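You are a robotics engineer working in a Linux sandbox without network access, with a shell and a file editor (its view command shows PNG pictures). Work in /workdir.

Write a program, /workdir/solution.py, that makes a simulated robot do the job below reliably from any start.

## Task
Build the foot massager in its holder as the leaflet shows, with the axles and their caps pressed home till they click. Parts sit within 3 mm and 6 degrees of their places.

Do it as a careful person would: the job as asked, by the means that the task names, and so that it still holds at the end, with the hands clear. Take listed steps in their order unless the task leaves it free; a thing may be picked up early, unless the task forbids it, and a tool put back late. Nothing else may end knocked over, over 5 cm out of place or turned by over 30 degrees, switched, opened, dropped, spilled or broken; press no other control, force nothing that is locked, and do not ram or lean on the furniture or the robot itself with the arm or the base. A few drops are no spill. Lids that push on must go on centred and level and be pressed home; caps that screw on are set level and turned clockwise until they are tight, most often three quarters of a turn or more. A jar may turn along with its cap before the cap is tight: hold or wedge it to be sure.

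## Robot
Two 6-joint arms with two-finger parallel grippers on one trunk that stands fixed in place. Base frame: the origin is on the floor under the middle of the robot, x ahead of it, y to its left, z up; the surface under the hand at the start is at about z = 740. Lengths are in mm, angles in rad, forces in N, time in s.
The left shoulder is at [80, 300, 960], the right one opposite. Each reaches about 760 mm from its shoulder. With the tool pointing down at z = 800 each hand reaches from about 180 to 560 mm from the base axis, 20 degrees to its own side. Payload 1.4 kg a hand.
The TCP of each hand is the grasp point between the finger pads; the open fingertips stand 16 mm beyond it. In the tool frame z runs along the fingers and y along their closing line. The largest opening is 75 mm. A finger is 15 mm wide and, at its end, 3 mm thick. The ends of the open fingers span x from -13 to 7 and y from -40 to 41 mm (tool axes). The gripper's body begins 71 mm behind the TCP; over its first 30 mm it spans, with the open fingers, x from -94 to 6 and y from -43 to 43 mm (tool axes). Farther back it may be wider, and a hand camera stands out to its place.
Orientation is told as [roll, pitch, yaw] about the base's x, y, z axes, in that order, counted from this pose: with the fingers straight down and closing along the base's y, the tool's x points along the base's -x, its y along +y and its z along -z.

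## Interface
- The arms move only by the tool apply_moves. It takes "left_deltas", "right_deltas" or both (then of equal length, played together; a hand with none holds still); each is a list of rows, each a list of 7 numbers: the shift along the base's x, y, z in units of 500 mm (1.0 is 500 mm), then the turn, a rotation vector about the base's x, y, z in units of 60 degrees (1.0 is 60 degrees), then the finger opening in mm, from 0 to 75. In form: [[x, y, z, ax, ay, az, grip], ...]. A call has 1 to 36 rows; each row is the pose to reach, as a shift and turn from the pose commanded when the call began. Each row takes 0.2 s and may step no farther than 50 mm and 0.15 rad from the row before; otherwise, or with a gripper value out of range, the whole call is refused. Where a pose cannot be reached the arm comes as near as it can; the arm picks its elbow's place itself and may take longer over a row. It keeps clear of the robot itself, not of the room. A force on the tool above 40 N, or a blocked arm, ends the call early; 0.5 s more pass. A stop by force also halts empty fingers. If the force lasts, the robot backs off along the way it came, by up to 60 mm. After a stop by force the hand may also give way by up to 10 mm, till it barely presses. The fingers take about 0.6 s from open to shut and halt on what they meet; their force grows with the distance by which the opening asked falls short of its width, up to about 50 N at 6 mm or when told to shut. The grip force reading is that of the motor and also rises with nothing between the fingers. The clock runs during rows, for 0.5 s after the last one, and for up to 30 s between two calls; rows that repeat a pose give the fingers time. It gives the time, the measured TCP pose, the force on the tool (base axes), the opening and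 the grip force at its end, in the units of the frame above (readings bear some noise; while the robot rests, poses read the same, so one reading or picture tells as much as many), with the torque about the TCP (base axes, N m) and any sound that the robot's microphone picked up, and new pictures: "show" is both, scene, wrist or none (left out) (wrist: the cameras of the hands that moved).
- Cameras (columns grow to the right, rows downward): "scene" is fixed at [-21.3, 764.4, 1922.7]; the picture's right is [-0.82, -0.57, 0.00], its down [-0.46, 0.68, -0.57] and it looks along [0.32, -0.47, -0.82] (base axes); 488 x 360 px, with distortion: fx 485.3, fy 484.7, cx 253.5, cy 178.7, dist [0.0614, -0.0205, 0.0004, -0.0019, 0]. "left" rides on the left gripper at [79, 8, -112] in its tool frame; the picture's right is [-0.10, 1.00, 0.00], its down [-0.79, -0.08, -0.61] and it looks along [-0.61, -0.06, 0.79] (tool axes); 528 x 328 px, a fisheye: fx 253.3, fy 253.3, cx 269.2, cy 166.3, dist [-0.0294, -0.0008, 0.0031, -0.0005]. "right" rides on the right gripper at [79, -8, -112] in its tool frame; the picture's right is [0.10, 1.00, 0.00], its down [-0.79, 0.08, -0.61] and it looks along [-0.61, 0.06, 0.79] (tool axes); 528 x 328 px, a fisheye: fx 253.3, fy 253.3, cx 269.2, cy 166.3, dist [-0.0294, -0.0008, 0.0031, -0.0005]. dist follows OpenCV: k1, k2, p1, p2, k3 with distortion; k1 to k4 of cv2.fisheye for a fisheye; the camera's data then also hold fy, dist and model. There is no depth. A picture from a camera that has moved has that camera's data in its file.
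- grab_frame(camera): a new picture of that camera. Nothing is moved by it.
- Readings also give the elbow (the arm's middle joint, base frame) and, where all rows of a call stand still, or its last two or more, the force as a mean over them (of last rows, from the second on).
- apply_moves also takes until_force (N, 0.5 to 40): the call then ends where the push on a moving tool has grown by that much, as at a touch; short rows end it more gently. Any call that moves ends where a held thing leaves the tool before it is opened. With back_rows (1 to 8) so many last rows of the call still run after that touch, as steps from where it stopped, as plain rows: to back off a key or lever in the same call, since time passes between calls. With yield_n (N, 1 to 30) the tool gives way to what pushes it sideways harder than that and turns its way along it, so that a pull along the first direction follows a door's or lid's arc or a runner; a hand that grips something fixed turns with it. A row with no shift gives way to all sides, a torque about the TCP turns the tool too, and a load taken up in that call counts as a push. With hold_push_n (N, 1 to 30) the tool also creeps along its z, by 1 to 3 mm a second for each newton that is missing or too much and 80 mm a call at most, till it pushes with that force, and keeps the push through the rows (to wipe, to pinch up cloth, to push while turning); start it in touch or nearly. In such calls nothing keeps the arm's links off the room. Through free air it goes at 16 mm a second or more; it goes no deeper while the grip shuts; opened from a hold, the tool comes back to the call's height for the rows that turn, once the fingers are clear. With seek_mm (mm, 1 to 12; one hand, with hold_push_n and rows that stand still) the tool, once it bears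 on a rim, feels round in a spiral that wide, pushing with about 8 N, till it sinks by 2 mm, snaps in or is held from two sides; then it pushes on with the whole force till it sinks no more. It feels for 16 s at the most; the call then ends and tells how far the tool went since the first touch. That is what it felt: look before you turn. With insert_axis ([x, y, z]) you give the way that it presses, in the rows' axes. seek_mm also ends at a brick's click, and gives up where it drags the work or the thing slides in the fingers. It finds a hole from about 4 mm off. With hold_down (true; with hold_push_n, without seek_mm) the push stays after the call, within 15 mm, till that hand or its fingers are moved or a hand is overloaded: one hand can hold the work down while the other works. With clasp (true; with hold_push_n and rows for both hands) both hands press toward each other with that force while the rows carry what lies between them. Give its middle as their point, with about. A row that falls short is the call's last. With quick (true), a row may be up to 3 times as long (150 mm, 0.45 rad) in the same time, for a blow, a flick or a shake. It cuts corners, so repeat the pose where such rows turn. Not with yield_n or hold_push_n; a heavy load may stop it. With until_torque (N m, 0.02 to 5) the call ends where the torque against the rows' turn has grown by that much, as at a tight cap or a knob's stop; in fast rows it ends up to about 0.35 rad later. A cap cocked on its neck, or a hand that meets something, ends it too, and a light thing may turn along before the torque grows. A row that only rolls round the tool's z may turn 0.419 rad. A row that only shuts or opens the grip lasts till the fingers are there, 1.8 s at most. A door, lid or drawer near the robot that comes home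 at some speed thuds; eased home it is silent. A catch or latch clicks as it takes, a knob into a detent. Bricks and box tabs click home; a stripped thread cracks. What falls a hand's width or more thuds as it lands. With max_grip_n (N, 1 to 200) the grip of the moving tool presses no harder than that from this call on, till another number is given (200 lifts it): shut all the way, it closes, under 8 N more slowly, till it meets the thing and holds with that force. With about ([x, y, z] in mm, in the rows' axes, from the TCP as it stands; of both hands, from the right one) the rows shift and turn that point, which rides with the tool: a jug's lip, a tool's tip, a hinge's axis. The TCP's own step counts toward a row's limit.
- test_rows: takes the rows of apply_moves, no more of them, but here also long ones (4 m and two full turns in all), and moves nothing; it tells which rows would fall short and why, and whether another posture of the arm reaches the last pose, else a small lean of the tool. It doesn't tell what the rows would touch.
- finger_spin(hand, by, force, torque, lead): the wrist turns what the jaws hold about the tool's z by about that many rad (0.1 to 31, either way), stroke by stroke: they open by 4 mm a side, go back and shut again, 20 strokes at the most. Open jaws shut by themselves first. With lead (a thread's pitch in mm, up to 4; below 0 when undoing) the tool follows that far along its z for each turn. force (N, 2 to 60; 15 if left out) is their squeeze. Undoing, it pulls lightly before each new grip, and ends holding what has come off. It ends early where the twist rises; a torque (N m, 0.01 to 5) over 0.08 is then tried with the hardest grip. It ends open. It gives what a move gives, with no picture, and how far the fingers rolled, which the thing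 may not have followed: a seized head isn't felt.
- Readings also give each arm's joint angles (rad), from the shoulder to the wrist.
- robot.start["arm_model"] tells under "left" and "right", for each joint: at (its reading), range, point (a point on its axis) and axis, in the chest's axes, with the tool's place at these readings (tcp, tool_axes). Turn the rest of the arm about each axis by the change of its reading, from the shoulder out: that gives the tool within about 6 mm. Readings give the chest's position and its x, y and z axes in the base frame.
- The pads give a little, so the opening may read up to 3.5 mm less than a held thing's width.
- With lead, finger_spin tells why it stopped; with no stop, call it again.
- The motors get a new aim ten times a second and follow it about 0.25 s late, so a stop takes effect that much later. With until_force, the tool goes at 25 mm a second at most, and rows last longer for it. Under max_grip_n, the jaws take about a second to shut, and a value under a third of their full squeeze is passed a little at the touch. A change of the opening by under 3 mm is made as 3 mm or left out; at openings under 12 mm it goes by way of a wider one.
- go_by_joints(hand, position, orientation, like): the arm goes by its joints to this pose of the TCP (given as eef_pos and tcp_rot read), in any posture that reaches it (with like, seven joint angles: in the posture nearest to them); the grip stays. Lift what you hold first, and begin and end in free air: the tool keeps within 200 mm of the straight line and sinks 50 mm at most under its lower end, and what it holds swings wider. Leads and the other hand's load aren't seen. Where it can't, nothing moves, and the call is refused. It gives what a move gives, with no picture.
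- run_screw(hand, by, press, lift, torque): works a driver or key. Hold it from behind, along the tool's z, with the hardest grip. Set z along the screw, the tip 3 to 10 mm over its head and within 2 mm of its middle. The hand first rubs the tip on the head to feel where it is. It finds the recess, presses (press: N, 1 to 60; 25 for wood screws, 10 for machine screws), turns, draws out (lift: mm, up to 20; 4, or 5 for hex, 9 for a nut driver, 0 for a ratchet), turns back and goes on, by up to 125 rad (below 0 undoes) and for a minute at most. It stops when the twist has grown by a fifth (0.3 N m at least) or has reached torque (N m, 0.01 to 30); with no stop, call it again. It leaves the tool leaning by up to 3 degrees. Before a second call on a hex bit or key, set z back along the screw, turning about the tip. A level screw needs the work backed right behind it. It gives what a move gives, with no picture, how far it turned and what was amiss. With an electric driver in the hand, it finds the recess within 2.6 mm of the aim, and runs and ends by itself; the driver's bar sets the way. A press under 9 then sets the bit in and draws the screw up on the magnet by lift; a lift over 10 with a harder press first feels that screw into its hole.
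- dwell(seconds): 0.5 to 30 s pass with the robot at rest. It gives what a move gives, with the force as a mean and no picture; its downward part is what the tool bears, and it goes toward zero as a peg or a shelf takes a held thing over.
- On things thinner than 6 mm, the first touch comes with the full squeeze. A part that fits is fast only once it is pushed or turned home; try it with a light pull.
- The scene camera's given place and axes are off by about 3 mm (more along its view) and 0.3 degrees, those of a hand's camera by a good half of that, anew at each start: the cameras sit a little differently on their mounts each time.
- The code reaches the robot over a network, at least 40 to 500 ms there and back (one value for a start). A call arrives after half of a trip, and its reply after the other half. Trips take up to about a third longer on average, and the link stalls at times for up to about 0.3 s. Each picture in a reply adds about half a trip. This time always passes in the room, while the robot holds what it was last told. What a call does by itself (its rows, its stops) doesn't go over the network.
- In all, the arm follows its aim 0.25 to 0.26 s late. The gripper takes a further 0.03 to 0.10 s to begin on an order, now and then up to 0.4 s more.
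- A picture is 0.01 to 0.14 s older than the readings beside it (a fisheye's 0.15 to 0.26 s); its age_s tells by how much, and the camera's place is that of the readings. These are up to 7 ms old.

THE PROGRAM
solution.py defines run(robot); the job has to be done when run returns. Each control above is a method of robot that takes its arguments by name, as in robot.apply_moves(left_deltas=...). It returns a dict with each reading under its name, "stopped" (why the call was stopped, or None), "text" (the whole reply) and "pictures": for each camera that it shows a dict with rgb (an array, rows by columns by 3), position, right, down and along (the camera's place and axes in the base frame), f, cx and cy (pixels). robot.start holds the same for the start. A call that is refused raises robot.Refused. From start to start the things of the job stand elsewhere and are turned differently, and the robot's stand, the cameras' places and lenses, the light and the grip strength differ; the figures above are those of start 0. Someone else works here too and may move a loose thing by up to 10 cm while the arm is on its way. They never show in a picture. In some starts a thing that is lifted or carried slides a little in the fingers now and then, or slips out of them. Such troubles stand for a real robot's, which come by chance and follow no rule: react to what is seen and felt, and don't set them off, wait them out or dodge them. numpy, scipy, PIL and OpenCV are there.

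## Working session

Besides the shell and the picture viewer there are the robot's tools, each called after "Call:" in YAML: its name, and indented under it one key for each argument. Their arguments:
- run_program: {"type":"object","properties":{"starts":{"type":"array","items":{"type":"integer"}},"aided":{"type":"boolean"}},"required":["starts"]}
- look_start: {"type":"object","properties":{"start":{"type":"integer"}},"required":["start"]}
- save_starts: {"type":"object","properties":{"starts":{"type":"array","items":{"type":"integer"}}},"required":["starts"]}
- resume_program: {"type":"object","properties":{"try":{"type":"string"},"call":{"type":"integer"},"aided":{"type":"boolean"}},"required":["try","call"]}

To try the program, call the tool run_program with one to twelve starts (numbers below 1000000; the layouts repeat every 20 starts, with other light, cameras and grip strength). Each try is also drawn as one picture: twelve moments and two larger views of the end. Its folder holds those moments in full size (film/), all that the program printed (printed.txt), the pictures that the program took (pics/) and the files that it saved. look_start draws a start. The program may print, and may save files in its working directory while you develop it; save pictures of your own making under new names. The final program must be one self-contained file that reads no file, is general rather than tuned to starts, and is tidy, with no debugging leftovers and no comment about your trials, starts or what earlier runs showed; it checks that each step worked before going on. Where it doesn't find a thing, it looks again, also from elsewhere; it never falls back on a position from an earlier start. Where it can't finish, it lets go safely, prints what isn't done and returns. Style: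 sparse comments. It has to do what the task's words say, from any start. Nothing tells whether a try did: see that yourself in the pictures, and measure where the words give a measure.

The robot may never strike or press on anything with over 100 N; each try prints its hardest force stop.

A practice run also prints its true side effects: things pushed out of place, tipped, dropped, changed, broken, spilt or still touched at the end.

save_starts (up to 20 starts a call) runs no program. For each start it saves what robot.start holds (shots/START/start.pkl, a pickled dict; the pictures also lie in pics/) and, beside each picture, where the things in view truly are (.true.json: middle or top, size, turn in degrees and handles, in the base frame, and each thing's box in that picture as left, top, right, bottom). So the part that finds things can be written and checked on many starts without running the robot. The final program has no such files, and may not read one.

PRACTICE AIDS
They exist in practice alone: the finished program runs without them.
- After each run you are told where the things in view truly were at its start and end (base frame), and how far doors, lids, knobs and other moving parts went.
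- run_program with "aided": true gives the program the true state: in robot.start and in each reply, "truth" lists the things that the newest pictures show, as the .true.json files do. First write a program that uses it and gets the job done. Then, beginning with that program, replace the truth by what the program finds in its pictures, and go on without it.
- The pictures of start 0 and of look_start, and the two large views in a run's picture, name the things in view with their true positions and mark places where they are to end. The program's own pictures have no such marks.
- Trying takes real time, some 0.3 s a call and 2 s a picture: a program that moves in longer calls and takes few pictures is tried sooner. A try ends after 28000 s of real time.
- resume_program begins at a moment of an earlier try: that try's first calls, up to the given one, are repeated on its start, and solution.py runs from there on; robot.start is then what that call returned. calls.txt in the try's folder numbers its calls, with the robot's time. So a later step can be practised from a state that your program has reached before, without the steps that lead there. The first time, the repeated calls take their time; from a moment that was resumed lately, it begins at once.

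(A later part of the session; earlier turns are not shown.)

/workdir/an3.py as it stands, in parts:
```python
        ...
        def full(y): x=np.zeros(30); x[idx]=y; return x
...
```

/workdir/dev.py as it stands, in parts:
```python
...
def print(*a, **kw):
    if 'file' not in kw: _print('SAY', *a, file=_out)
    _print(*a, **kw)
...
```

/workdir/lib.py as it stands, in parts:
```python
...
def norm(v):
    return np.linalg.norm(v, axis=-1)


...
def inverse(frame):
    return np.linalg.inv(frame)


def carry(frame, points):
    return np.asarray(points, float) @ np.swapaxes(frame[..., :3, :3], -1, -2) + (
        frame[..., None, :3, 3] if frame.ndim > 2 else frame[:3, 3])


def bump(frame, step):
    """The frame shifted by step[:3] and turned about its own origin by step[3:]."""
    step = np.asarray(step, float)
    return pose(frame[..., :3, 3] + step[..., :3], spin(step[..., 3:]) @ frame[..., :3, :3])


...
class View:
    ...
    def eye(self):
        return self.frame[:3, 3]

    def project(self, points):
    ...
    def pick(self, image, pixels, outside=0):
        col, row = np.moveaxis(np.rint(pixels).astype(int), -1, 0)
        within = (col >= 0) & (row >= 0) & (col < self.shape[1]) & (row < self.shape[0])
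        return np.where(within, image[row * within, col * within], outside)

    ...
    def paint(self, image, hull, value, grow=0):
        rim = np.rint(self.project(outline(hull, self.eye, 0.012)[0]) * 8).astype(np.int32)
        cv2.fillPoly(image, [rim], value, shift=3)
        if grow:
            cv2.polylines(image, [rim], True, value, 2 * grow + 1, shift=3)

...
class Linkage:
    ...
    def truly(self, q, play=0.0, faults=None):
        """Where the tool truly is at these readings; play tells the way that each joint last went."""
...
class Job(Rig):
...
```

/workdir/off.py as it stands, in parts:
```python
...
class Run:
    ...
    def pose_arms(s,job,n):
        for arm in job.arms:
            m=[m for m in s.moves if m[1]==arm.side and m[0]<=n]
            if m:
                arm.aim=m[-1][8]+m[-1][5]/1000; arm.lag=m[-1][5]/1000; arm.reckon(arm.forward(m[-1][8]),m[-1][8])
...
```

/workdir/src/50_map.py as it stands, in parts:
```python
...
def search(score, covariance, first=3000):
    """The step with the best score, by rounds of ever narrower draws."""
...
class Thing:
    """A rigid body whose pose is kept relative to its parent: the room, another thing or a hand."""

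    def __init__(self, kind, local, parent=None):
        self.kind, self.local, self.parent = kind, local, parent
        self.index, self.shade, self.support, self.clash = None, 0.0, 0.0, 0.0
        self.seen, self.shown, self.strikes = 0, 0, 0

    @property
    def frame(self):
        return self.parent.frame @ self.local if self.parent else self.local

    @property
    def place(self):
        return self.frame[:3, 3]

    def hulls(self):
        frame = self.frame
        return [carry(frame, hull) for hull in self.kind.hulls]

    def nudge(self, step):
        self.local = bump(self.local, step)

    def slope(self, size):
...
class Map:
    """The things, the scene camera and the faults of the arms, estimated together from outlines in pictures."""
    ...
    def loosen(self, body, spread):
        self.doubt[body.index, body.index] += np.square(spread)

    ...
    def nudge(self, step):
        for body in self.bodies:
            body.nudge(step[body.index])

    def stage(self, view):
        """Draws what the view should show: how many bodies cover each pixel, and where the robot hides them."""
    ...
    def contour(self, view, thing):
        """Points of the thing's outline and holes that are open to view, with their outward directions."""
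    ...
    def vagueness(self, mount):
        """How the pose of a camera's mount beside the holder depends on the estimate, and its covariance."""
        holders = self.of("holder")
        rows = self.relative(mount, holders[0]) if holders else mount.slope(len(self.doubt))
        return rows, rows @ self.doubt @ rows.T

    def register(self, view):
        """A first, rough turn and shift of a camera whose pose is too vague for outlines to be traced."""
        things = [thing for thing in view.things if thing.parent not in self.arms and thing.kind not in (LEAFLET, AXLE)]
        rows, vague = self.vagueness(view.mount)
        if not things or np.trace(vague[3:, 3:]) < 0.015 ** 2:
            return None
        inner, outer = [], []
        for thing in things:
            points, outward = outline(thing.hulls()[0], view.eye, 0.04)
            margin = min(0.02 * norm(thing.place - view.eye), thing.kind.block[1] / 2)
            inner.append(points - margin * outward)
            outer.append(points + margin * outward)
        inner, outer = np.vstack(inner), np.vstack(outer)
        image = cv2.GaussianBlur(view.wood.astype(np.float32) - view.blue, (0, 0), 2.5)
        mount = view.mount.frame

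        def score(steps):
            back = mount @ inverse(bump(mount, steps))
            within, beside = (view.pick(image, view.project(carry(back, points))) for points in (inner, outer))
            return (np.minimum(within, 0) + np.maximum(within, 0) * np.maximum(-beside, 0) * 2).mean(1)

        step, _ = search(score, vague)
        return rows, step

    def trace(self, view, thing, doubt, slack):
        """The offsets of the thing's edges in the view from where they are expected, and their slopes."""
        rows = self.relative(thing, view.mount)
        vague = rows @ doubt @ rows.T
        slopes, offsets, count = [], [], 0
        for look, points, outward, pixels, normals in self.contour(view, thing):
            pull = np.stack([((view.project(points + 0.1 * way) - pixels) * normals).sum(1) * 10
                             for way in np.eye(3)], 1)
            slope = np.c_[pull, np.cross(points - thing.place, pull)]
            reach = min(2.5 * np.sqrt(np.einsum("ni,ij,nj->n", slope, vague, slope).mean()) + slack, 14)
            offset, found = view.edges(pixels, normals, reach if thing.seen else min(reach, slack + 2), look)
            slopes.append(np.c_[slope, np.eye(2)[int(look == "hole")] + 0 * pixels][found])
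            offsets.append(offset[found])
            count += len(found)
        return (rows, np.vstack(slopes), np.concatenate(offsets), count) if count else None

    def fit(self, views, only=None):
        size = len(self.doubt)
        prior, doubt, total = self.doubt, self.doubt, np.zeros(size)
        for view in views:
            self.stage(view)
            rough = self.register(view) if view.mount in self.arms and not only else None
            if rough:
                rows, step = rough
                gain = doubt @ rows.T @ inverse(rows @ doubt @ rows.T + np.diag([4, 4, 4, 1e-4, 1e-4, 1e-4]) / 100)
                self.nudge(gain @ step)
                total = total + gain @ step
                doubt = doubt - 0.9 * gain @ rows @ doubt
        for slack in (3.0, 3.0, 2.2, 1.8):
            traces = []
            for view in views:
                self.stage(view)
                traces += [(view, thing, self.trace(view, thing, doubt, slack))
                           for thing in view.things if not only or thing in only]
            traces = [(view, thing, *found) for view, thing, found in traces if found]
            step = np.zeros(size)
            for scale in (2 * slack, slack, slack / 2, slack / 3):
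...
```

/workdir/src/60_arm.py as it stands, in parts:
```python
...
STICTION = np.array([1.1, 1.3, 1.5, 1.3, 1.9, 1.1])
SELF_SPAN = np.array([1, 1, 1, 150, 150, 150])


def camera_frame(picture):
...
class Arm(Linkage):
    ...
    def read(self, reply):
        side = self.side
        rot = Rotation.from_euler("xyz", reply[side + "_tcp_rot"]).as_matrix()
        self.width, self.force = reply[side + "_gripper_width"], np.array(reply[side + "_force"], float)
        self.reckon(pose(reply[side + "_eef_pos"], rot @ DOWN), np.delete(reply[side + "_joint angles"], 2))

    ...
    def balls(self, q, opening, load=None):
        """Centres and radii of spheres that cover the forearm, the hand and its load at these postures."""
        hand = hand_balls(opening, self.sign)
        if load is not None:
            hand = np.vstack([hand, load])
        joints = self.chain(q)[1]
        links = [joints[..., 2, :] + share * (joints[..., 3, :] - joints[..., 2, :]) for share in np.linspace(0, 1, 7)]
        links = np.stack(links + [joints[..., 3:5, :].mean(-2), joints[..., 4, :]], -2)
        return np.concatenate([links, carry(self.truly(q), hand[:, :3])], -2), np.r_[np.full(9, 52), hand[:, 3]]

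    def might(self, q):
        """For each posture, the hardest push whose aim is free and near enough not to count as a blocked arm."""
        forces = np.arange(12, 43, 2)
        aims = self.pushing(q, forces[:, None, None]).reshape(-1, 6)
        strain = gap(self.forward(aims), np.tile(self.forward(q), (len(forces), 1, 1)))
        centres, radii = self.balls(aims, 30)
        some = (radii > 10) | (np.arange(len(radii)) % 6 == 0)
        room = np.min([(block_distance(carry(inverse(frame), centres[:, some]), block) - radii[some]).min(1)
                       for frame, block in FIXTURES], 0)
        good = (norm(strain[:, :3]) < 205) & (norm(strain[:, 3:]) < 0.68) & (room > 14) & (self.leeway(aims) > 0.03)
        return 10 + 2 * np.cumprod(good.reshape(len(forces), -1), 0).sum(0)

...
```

View /workdir/v/a.png

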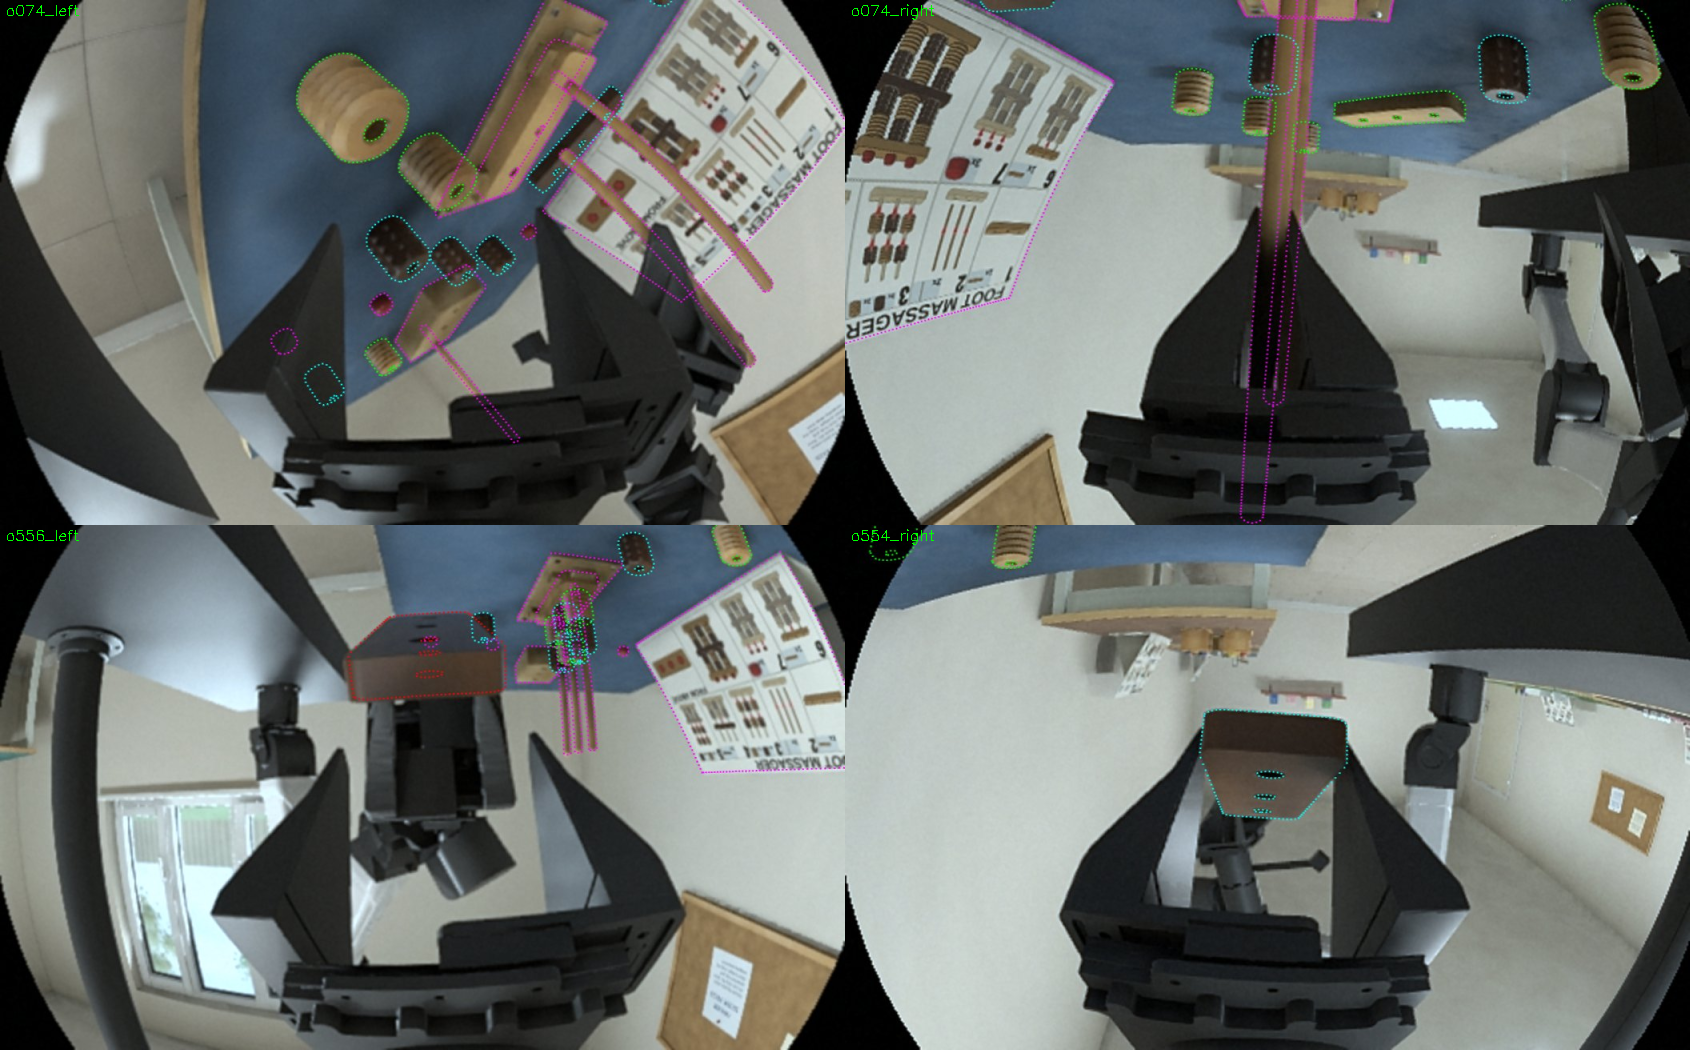

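```bash
cd /workdir; cp -r src src_025
python3 - <<'EOF'
import re
def sub(f,a,b,n=1):
    s=open(f).read(); assert s.count(a)>=1,(f,a); open(f,'w').write(s.replace(a,b) if n==0 else s.replace(a,b,n))
f='src/50_map.py'
s=open(f).read()
i=s.index('    def register(self, view):'); j=s.index('    def trace(self')
s=s[:i]+'''    def probes(self, view, things):
        """Points just inside and just outside the open outlines, more of them where these bend."""
        pairs = [np.zeros((2, 0, 3))]
        for thing in things:
            margin = min(0.02 * norm(thing.place - view.eye), thing.kind.block[1] / 2)
            for look, points, outward, _, normals in self.contour(view, thing):
                way = np.cumsum(0.1 + np.minimum(norm(normals - np.roll(normals, 1, 0)), 0.8))
                some = np.searchsorted(way, np.arange(0.2, way[-1], 0.6))
                if look in ("wood", "red"):
                    pairs.append([points[some] + side * margin * outward[some] for side in (-1, 1)])
        return np.concatenate(pairs, 1)

    def register(self, views, body, spread):
        """Searches for a hand or a thing that is too far off for outlines to be traced; gives rows and their step."""
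        hand, tests = body in self.arms, []
        for view in views:
            self.stage(view)
            image = view.wood.astype(np.float32) - view.blue - view.white
            if hand:
                things = [thing for thing in view.things if view.mount is body and thing.parent not in self.arms]
            else:
                things, own = [body] * (body in view.things), np.zeros(view.shape, np.uint8)
                view.paint(own, body.hulls()[0], 1)
                image *= view.crowd <= own
            pairs = self.probes(view, things)
            if pairs.shape[1] > 4:
                tests.append((view, cv2.GaussianBlur(image, (0, 0), 2.5), pairs[:, ::pairs.shape[1] // 150 + 1]))

        def score(steps):
            moved = (body.frame @ inverse(bump(body.frame, steps)) if hand
                     else body.parent.frame @ bump(body.local, steps) @ inverse(body.frame))
            worth = 0
            for view, image, pairs in tests:
                within, beside = (view.pick(image, view.project(carry(moved, points))) for points in pairs)
                worth += (np.minimum(within, 0) + np.maximum(within, 0) * np.maximum(-beside, 0) * 2).mean(1)
            return worth

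        if not tests:
            return None
        rows = self.vagueness(body)[0] if hand else np.eye(len(self.doubt))[body.index]
        more = rows[:, body.index] * spread
        step, worth = search(score, rows @ self.doubt @ rows.T + more @ more.T)
        if worth < score(np.zeros((1, 6)))[0] + 0.15:
            return None
        self.loosen(body, spread)
        return rows, step

'''+s[j:]
i=s.index('    def fit(self, views, only=None):'); j=s.index('        for slack in (3.0, 3.0')
s=s[:i]+'''    def fit(self, views, only=None, astray=()):
        """Fits the estimate to the views; astray names bodies that may be far off, each with how far."""
        def gain(doubt, rows):
            return doubt @ rows.T @ inverse(rows @ doubt @ rows.T + np.diag(np.repeat([0.04, 1e-6], 3)))

        size = len(self.doubt)
        total, leads = np.zeros(size), []
        for rows, step in filter(None, (self.register(views, body, spread) for body, spread in astray)):
            step = gain(self.doubt, rows) @ step
            self.nudge(step)
            total += step
            leads.append(rows)
        prior = doubt = self.doubt
        for rows in leads:
            doubt = doubt - 0.9 * gain(doubt, rows) @ rows @ doubt
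'''+s[j:]
s=s.replace('''        self.seen, self.shown, self.strikes = 0, 0, 0
''','''        self.seen, self.shown, self.strikes, self.tries = 0, 0, 0, 0
''')
s=s.replace('''    def hulls(self):
        frame = self.frame
''','''    @property
    def gainsaid(self):
        """Whether the last pictures showed the cloth in its place; a glossy face may mirror some."""
        return self.clash > (0.5 if self.support > 0.6 else 0.2)

    def hulls(self):
        frame = self.frame
''')
open(f,'w').write(s)

f='src/60_arm.py'
sub(f,'''"""Centres and radii of spheres that cover the forearm, the hand and its load at these postures."""''','''"""Centres and radii of spheres that cover the upper arm, the forearm, the hand and its load."""''')
sub(f,'''        links = [joints[..., 2, :] + share * (joints[..., 3, :] - joints[..., 2, :]) for share in np.linspace(0, 1, 7)]
        links = np.stack(links + [joints[..., 3:5, :].mean(-2), joints[..., 4, :]], -2)
        return np.concatenate([links, carry(self.truly(q), hand[:, :3])], -2), np.r_[np.full(9, 52), hand[:, 3]]
''','''        links = [joints[..., k, :] + share * (joints[..., k + 1, :] - joints[..., k, :])
                 for k, count in ((1, UPPER_BALLS), (2, 6), (3, 2)) for share in np.arange(count) / count]
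        centres = np.concatenate([np.stack(links + [joints[..., 4, :]], -2), carry(self.truly(q), hand[:, :3])], -2)
        return centres, np.r_[np.full(len(links) + 1, 52), hand[:, 3]]
''')
sub(f,'''        some = (radii > 10) | (np.arange(len(radii)) % 6 == 0)
''','''        some = ((radii > 10) | (np.arange(len(radii)) % 6 == 0)) & (np.arange(len(radii)) >= UPPER_BALLS)
''')
sub(f,'''SELF_SPAN = np.array([1, 1, 1, 150, 150, 150])
''','''SELF_SPAN = np.array([1, 1, 1, 150, 150, 150])
SHOULDER, UPPER_BALLS = np.eye(6)[1], 5
''')
EOF
python3 - <<'EOF'
import sys; sys.path.insert(0,'/workdir')
from off import *
R=Run(25,26)
for n in (74,75,86,184,186,190,200,230):
        job=R.job(n); R.pose_arms(job,n)
        a,b=job.arms; ca,ra=a.balls(a.q,75); cb,rb=b.balls(b.q,75)
        d=cdist(ca,cb)-ra[:,None]-rb; i,j=np.unravel_index(d.argmin(),d.shape)
        print(n,round(d.min()),i,j)
for s in (20,27,29):
    R=Run(25,s); job=R.job(R.states[0]); out=[]
    for n in [m[0] for m in R.moves if m[0]<900]:
        R.pose_arms(job,n); a,b=job.arms; ca,ra=a.balls(a.aim,75); cb,rb=b.balls(b.aim,75)
        d=cdist(ca,cb)-ra[:,None]-rb; i,j=np.unravel_index(d.argmin(),d.shape); out.append((round(d.min()),n,int(i),int(j)))
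    print(s,sorted(out)[:40:6])
EOF
```

```text
74 10 12 2
75 9 12 2
86 9 12 2
184 15 12 2
186 13 12 2
190 81 20 21
200 75 20 15
230 118 20 15
20 [(49, 568, 84, 79), (52, 577, 84, 79), (55, 777, 80, 15), (57, 581, 84, 79), (59, 672, 84, 79), (60, 723, 54, 21), (62, 655, 84, 79)]
27 [(40, 171, 14, 53), (47, 146, 62, 85), (51, 211, 20, 15), (53, 172, 14, 53), (56, 179, 14, 21), (60, 241, 14, 21), (64, 45, 78, 63)]
29 [(42, 513, 0, 79), (50, 807, 78, 85), (52, 783, 78, 85), (53, 735, 78, 85), (54, 769, 78, 85), (56, 745, 70, 85), (57, 789, 70, 85)]
```

```bash
cd /workdir && wc -l src/* && cat src/10* src/20* src/30*
```

```text
  110 src/10_geometry.py
   93 src/20_shapes.py
  136 src/30_camera.py
   91 src/40_kinematics.py
  409 src/50_map.py
  140 src/60_arm.py
  247 src/70_rig.py
  224 src/80_plan.py
  374 src/90_job.py
 1824 total
"""Builds the foot massager: axles, rollers, rail, rollers, end board and caps, as the leaflet shows."""
import contextlib
import functools
import itertools

import cv2
import numpy as np
from scipy.spatial.distance import cdist
from scipy.spatial.transform import Rotation

TABLE = 740.0
UP = np.array([0.0, 0.0, 1.0])
DOWN = np.diag([-1.0, 1.0, -1.0])


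class Trouble(Exception):
    """A step did not work."""


class Blocked(Trouble):
    """An arm finds no free way."""


def norm(v):
    return np.linalg.norm(v, axis=-1)


def unit(v):
    return v / (norm(v)[..., None] + 1e-12)


def turn(axis, angle):
    c, s = np.cos(angle), np.sin(angle)
    rot = np.zeros(np.shape(angle) + (3, 3))
    i, j = (axis + 1) % 3, (axis + 2) % 3
    rot[..., axis, axis] = 1
    rot[..., i, i] = rot[..., j, j] = c
    rot[..., j, i], rot[..., i, j] = s, -s
    return rot


def spin(vector):
    return Rotation.from_rotvec(vector).as_matrix()


def pose(place, rot=np.eye(3)):
    place = np.asarray(place, float)
    out = np.zeros(np.broadcast_shapes(place.shape[:-1], rot.shape[:-2]) + (4, 4))
    out[..., :3, :3], out[..., :3, 3], out[..., 3, 3] = rot, place, 1
    return out


def inverse(frame):
    return np.linalg.inv(frame)


def carry(frame, points):
    return np.asarray(points, float) @ np.swapaxes(frame[..., :3, :3], -1, -2) + (
        frame[..., None, :3, 3] if frame.ndim > 2 else frame[:3, 3])


def bump(frame, step):
    """The frame shifted by step[:3] and turned about its own origin by step[3:]."""
    step = np.asarray(step, float)
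    return pose(frame[..., :3, 3] + step[..., :3], spin(step[..., 3:]) @ frame[..., :3, :3])


def shifted(frame, shift):
    return pose(frame[..., :3, 3] + shift, frame[..., :3, :3])


def gap(frame, other):
    """The step that bumps other onto frame."""
    rot = frame[..., :3, :3] @ np.swapaxes(other[..., :3, :3], -1, -2)
    return np.concatenate([frame[..., :3, 3] - other[..., :3, 3], Rotation.from_matrix(rot).as_rotvec()], -1)


def standing(x, y, yaw=0.0, z=TABLE):
    return pose(np.stack(np.broadcast_arrays(x, y, z), -1), turn(2, yaw))


def heading(frame):
    return np.arctan2(frame[..., 1, 0], frame[..., 0, 0])


def lean(frame):
    return np.degrees(np.arccos(np.clip(frame[..., 2, 2], -1, 1)))


def tool(yaw, tilt):
    """Fingers leaning from straight down toward the heading yaw by tilt, their closing line level."""
    return turn(2, yaw) @ turn(1, -np.radians(tilt)) @ DOWN


def grid(*axes):
    return np.array(list(itertools.product(*axes)), float)


def lathe(profile, n=32):
    a = np.arange(n) * 2 * np.pi / n
    return np.vstack([np.c_[r * np.cos(a), r * np.sin(a), np.full(n, z)] for r, z in profile])


def slab(length, width, bottom, top, corner):
    a = np.concatenate([np.linspace(0.001, 1.57, 5) + k * np.pi / 2 for k in range(4)])
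    way = np.c_[np.cos(a), np.sin(a)]
    rim = np.sign(way) * [length / 2 - corner, width / 2 - corner] + corner * way
    return np.vstack([np.c_[rim, np.full(len(rim), z)] for z in (bottom, top)])


# Each kind has its origin in the middle of its underside. A block is (half length, half width, corner, bottom, top).
PITCH, STAND_PITCH = 46.0, 48.0
BASE_TOP, AXLE_LENGTH, AXLE_DEPTH = 23.7, 224.0, 14.0
LEAFLET_SLOPE = pose([0, 0, 0], turn(1, -np.radians(61)))


class Kind:
    def __init__(self, name, family, hulls, block, holes=(), colour="wood"):
        self.name, self.family, self.hulls, self.block, self.colour = name, family, hulls, block, colour
        self.holes = [lathe([(radius, z)]) + [x, 0, 0] for x, z, radius in holes]
        self.height = block[4]


def three_holes(z, radius):
    return [(k * PITCH, z, radius) for k in (-1, 0, 1)]


RIBBED = Kind("ribbed roller", "roller", [lathe([(15.5, 0.6), (18.9, 3.8), (18.9, 38.0), (15.5, 41.6)])],
              (19, 19, 19, 0, 42), [(0, 40.5, 5.5)])
KNOBBED = Kind("knobbed roller", "roller", [lathe([(15.3, 0.4), (18.0, 5.0), (18.0, 37.0), (15.3, 41.6)])],
               (19, 19, 19, 0, 42), [(0, 40.7, 5.5)])
END = Kind("end board", "board", [slab(150.3, 50.2, 0, 17.8, 8)], (75, 25, 8, 0, 18), three_holes(17.7, 5.3))
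RAIL = Kind("middle rail", "board", [slab(150.3, 50.2, 0, 13.8, 8)], (75, 25, 8, 0, 14), three_holes(13.8, 5.2))
CAP = Kind("cap", "cap", [lathe([(10.5, 0), (10.9, 0.6), (10.9, 10), (10.3, 12.3), (8.8, 14), (5, 15.8)])],
           (11, 11, 11, 0, 16), colour="red")
AXLE = Kind("axle", "axle", [lathe([(3.3, 0), (5, 2), (5, AXLE_LENGTH - 2), (3.3, AXLE_LENGTH)])],
            (5, 5, 5, 0, AXLE_LENGTH))
HOLDER = Kind("holder", "holder", [slab(209.1, 94.8, 0, 5.6, 0.5), slab(150, 50, 6, BASE_TOP, 8)],
              (105, 48, 1, 0, 24), three_holes(BASE_TOP, 5.1))
STAND = Kind("axle stand", "stand", [slab(149.5, 79.8, 0, 39.7, 2)], (75, 40, 1, 0, 40))
LEAFLET = Kind("leaflet", "leaflet", [grid((1, 298.5), (-211, 211), (0,))], (300, 213, 1, -60, 2), colour="white")
STOCK, SURPLUS = {"holder": 1, "stand": 1, "board": 2, "roller": 12, "cap": 3, "axle": 3}, 3
ANY_WAY = standing(0, 0, np.radians(np.arange(0, 180, 5)), 0)
UPRIGHT = [(HOLDER, standing(0, 0, np.radians([86, 90, 94]), 0)), (STAND, ANY_WAY), (END, ANY_WAY),
           (RIBBED, ANY_WAY[:1]), (CAP, ANY_WAY[:1])]
FITTINGS = (HOLDER, STAND)
SHADES = {"roller": (KNOBBED, RIBBED), "board": (RAIL, END)}

# The robot's shelf, trunk and shoulders.
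FIXTURES = [(pose([40, 0, 800]), (124, 444, 1, 0, 58)), (pose([0, 0, 800]), (45, 45, 45, 0, 900)),
            (pose([60, 300, 800]), (62, 62, 62, 0, 215)), (pose([60, -300, 800]), (62, 62, 62, 0, 215))]


def shelved(eye, rays):
    """Whether the rays from eye meet the robot's shelf."""
    ends = [(corner - eye) / (rays + 1e-9) for corner in ([-84, -444, 800], [166, 444, 860])]
    return np.minimum(*ends).max(-1).clip(0) < np.maximum(*ends).min(-1)


def hand_hulls(opening):
    """Fingers and gripper body in the tool frame."""
    hulls = [grid((-94, 8), (-46, 46), (-101, -66))]
    for side in (-1, 1):
        tip, waist, root = (grid((x, 7), (side * opening / 2, side * (opening / 2 + thick)), depths)
                            for x, thick, depths in ((-9, 3, (16,)), (-25, 8, (-12,)), (-92, 30, (-56, -68))))
        hulls += [np.vstack([tip, waist]), np.vstack([waist, root])]
    return hulls


@functools.lru_cache(None)
def hand_balls(opening, sign):
    """Spheres (x, y, z, radius) that cover the hand in the tool frame."""
    balls = []
    for z, far, radius in ((13.5, -9, 2.5), (9, -11, 2.5), (4, -14, 3), (-2, -18, 3.5), (-9, -23, 4.5), (-18, -33, 6),
                           (-29, -48, 8), (-42, -66, 11), (-56, -90, 14)):
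        for x in np.linspace(far + radius, 7 - radius, int((7 - far) / radius / 1.5)):
            balls += [(x, side * (opening / 2 + radius), z, radius) for side in (-1, 1)]
    balls += [(x, y, -80, 15) for x in np.linspace(-81, -7, 6) for y in np.linspace(-32, 32, 5)]
    balls += [(-72, y, -105, 22) for y in (-20, 0, 20)] + [(-44, 0, z, 33) for z in (-105, -130, -155, -180)]
    balls += [(x, -8 * sign, -123, 8) for x in range(-5, 80, 12)] + [(87, -8 * sign, -122, 18)]
    return np.array(balls)


def kind_balls(kind):
    half, width, _, bottom, top = kind.block
    if kind.family == "board":
        points, radius = grid(np.linspace(-66, 66, 12), np.linspace(-16, 16, 4), (top / 2,)), 9
    else:
        radius = min(width, top / 2)
        points = grid((0,), (0,), np.linspace(radius, top - radius, int(top / radius / 1.5)))
        if kind is CAP:
            points = lathe([(4, 7)], 6)
    return np.c_[points, np.full(len(points), radius)]


def block_distance(points, block):
    half, width, corner, bottom, top = block
    flat = np.abs(points[..., :2]) - [half - corner, width - corner]
    side = norm(np.maximum(flat, 0)) + np.minimum(flat.max(-1), 0) - corner
    over = np.abs(points[..., 2] - (top + bottom) / 2) - (top - bottom) / 2
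    return np.hypot(np.maximum(side, 0), np.maximum(over, 0)) + np.minimum(np.maximum(side, over), 0)


def outline(hull, eye, spacing):
    """Points along the contour of a convex body seen from eye, and the outward directions there."""
    rays = hull - eye
    along = unit(rays.mean(0))
    u = unit(np.cross(along, [0.3, 0.5, 0.81]))
    flat = rays @ np.c_[u, np.cross(along, u)] / np.maximum(rays @ along, 1)[:, None]
    order = cv2.convexHull((flat * 1000).astype(np.float32), returnPoints=False)[:, 0]
    order = np.r_[order, order[0]]
    way = np.r_[0, np.cumsum(norm(np.diff(unit(rays[order]), axis=0)))]
    marks = np.linspace(0, way[-1], max(10, int(way[-1] / spacing)), endpoint=False)

    def at(s):
        return np.stack([np.interp(s % way[-1], way, hull[order, k]) for k in range(3)], 1)

    points = at(marks)
    outward = unit(np.cross(at(marks + 0.003) - at(marks - 0.003), points - eye))
    return points, outward * np.sign(np.sum(outward * (points - hull.mean(0))))


class View:
    """One picture: its lens, its place on its mount and its pixels sorted by colour."""

    def __init__(self, picture, mount, offset):
        self.mount, self.offset, self.frame = mount, offset, None
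        self.focal = np.array([picture["f"], picture.get("fy", picture["f"])])
        self.centre = np.array([picture["cx"], picture["cy"]])
        self.dist = np.r_[picture.get("dist", []), np.zeros(5)]
        self.fisheye = picture.get("model") == "fisheye"
        rgb = np.asarray(picture["rgb"], np.float32)
        self.shape = rgb.shape[:2]
        cloth = rgb[rgb[..., 2] > rgb[..., 0] + 4]
        cloth = np.median(cloth, 0) if len(cloth) > 2000 else np.array([76.0, 88.0, 101.0])
        balance = np.array([66.0, 86.0, 106.0]) / cloth
        self.rgb = rgb * np.clip(balance / balance[1], [0.78, 1, 1], [1, 1, 1.2]).astype(np.float32)
        self.light = self.rgb.mean(2)
        self.warmth = self.rgb[..., 0] - self.rgb[..., 2]
        red, green, blue = cv2.split(cv2.GaussianBlur(self.rgb, (0, 0), 0.7))
        warm = (red - blue) / (red + blue + 12)
        rows, cols = np.indices(self.shape)
        self.valid = np.hypot(cols - self.centre[0], rows - self.centre[1]) < (262 if self.fisheye else 1e4)
        glare = rgb[..., 0] > 190
        self.blue = (warm < -0.09) & ~glare & self.valid
        self.wood = (warm > 0.11) & self.valid
        self.red = self.wood & (red - green > 0.25 * (red + green + 12))
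        self.cloth = np.median(self.light[self.blue]) if self.blue.any() else cloth[1]
        self.white = ~self.blue & (warm < 0.15) & (green > 0.9 * cloth[1]) & self.valid

    @property
    def eye(self):
        return self.frame[:3, 3]

    def project(self, points):
        v = (points - self.eye) @ self.frame[:3, :3]
        k = self.dist
        if self.fisheye:
            r = np.hypot(v[..., 0], v[..., 1]) + 1e-9
            t = np.minimum(np.arctan2(r, v[..., 2]), 1.6)
            s = t * t
            flat = v[..., :2] * (t * (1 + s * (k[0] + s * (k[1] + s * (k[2] + s * k[3])))) / r)[..., None]
        else:
            x, y = np.moveaxis(np.clip(v[..., :2] / np.maximum(v[..., 2:], 1), -1.2, 1.2), -1, 0)
            s = x * x + y * y
            g = 1 + s * (k[0] + s * (k[1] + s * k[4]))
            flat = np.stack([x * g + 2 * k[2] * x * y + k[3] * (s + 2 * x * x),
                             y * g + 2 * k[3] * x * y + k[2] * (s + 2 * y * y)], -1)
        return flat * self.focal + self.centre

    def rays(self, pixels):
        aim = np.array(pixels, float)
        for _ in range(4):
            flat = (aim - self.centre) / self.focal
            t = norm(flat)[..., None] + 1e-9
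            rays = np.concatenate([flat * np.sin(t) / t, np.cos(t)] if self.fisheye else [flat, t / t], -1)
            rays = rays @ self.frame[:3, :3].T
            aim += pixels - self.project(self.eye + 100 * rays)
        return rays

    def on_plane(self, pixels, z):
        rays = self.rays(pixels)
        return self.eye + rays * (z - self.eye[2]) / np.minimum(rays[..., 2:], -1e-3)

    def shelf(self):
        coarse = np.stack(np.meshgrid(np.arange(3.5, self.shape[1], 8), np.arange(3.5, self.shape[0], 8)), -1)
        hidden = cv2.dilate(shelved(self.eye, self.rays(coarse)).astype(np.uint8), np.ones((2, 2)))
        return cv2.resize(hidden, self.shape[::-1], interpolation=cv2.INTER_NEAREST)

    def pick(self, image, pixels, outside=0):
        col, row = np.moveaxis(np.rint(pixels).astype(int), -1, 0)
        within = (col >= 0) & (row >= 0) & (col < self.shape[1]) & (row < self.shape[0])
        return np.where(within, image[row * within, col * within], outside)

    @staticmethod
    def smooth(image, pixels):
        pixels = pixels.astype(np.float32)
        return cv2.remap(image, pixels[..., 0], pixels[..., 1], cv2.INTER_LINEAR, borderMode=cv2.BORDER_REPLICATE)

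    def covers(self, hull):
        middle = hull.mean(0)
        size = norm(hull - middle).max() / norm(middle - self.eye) * self.focal[0] * 1.3
        if unit(middle - self.eye) @ self.frame[:3, 2] < 0.05:
            return False
        return bool(np.all(np.abs(self.project(middle) - self.centre) < self.centre + size + 20))

    def paint(self, image, hull, value, grow=0):
        rim = np.rint(self.project(outline(hull, self.eye, 0.012)[0]) * 8).astype(np.int32)
        cv2.fillPoly(image, [rim], value, shift=3)
        if grow:
            cv2.polylines(image, [rim], True, value, 2 * grow + 1, shift=3)

    def edges(self, pixels, normals, reach, look):
        """Along each normal, the offset of the best edge of that look, and whether there is one."""
        steps = np.arange(-int(reach) - 3, int(reach) + 3.1, 0.5)
        line = pixels[:, None] + steps[None, :, None] * normals[:, None]
        across = np.c_[-normals[:, 1], normals[:, 0]][:, None]
        light, warmth = (sum(self.smooth(image, line + k * across) for k in (-0.8, 0, 0.8)) / 3
                         for image in (self.light, self.warmth))
        rise = light[:, 7:-3] - light[:, 3:-7]
        fall = warmth[:, 3:-7] - warmth[:, 7:-3]
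        inner, outer, steps = line[:, :-10], line[:, 10:], steps[5:-5]
        if look == "hole":
            strength = rise
            fits = (rise > 0.2 * light[:, 10:]) & (self.pick(self.wood, outer) > 0)
        elif look == "white":
            strength = -rise
            fits = (self.pick(self.white, inner) > 0) & (self.pick(self.blue, outer) > 0)
        else:
            strength = np.hypot(np.maximum(fall, 0), 0.45 * rise)
            own = self.red if look == "red" else self.wood
            fits = (self.pick(own, inner) > 0) & (self.pick(own | ~self.valid, outer, 1) == 0)
        a, b, c = strength[:, :-2], strength[:, 1:-1], strength[:, 2:]
        worth = (fits[:, 1:-1] & (b >= a) & (b >= c) & (b > 6)) * b * np.exp(-0.5 * (steps[1:-1] / reach) ** 2)
        best = np.arange(len(worth)), worth.argmax(1)
        fine = 0.25 * (a[best] - c[best]) / np.minimum(a[best] - 2 * b[best] + c[best], -1e-6)
        return steps[1:-1][best[1]] + np.clip(fine, -0.3, 0.3), worth[best] > 0
```

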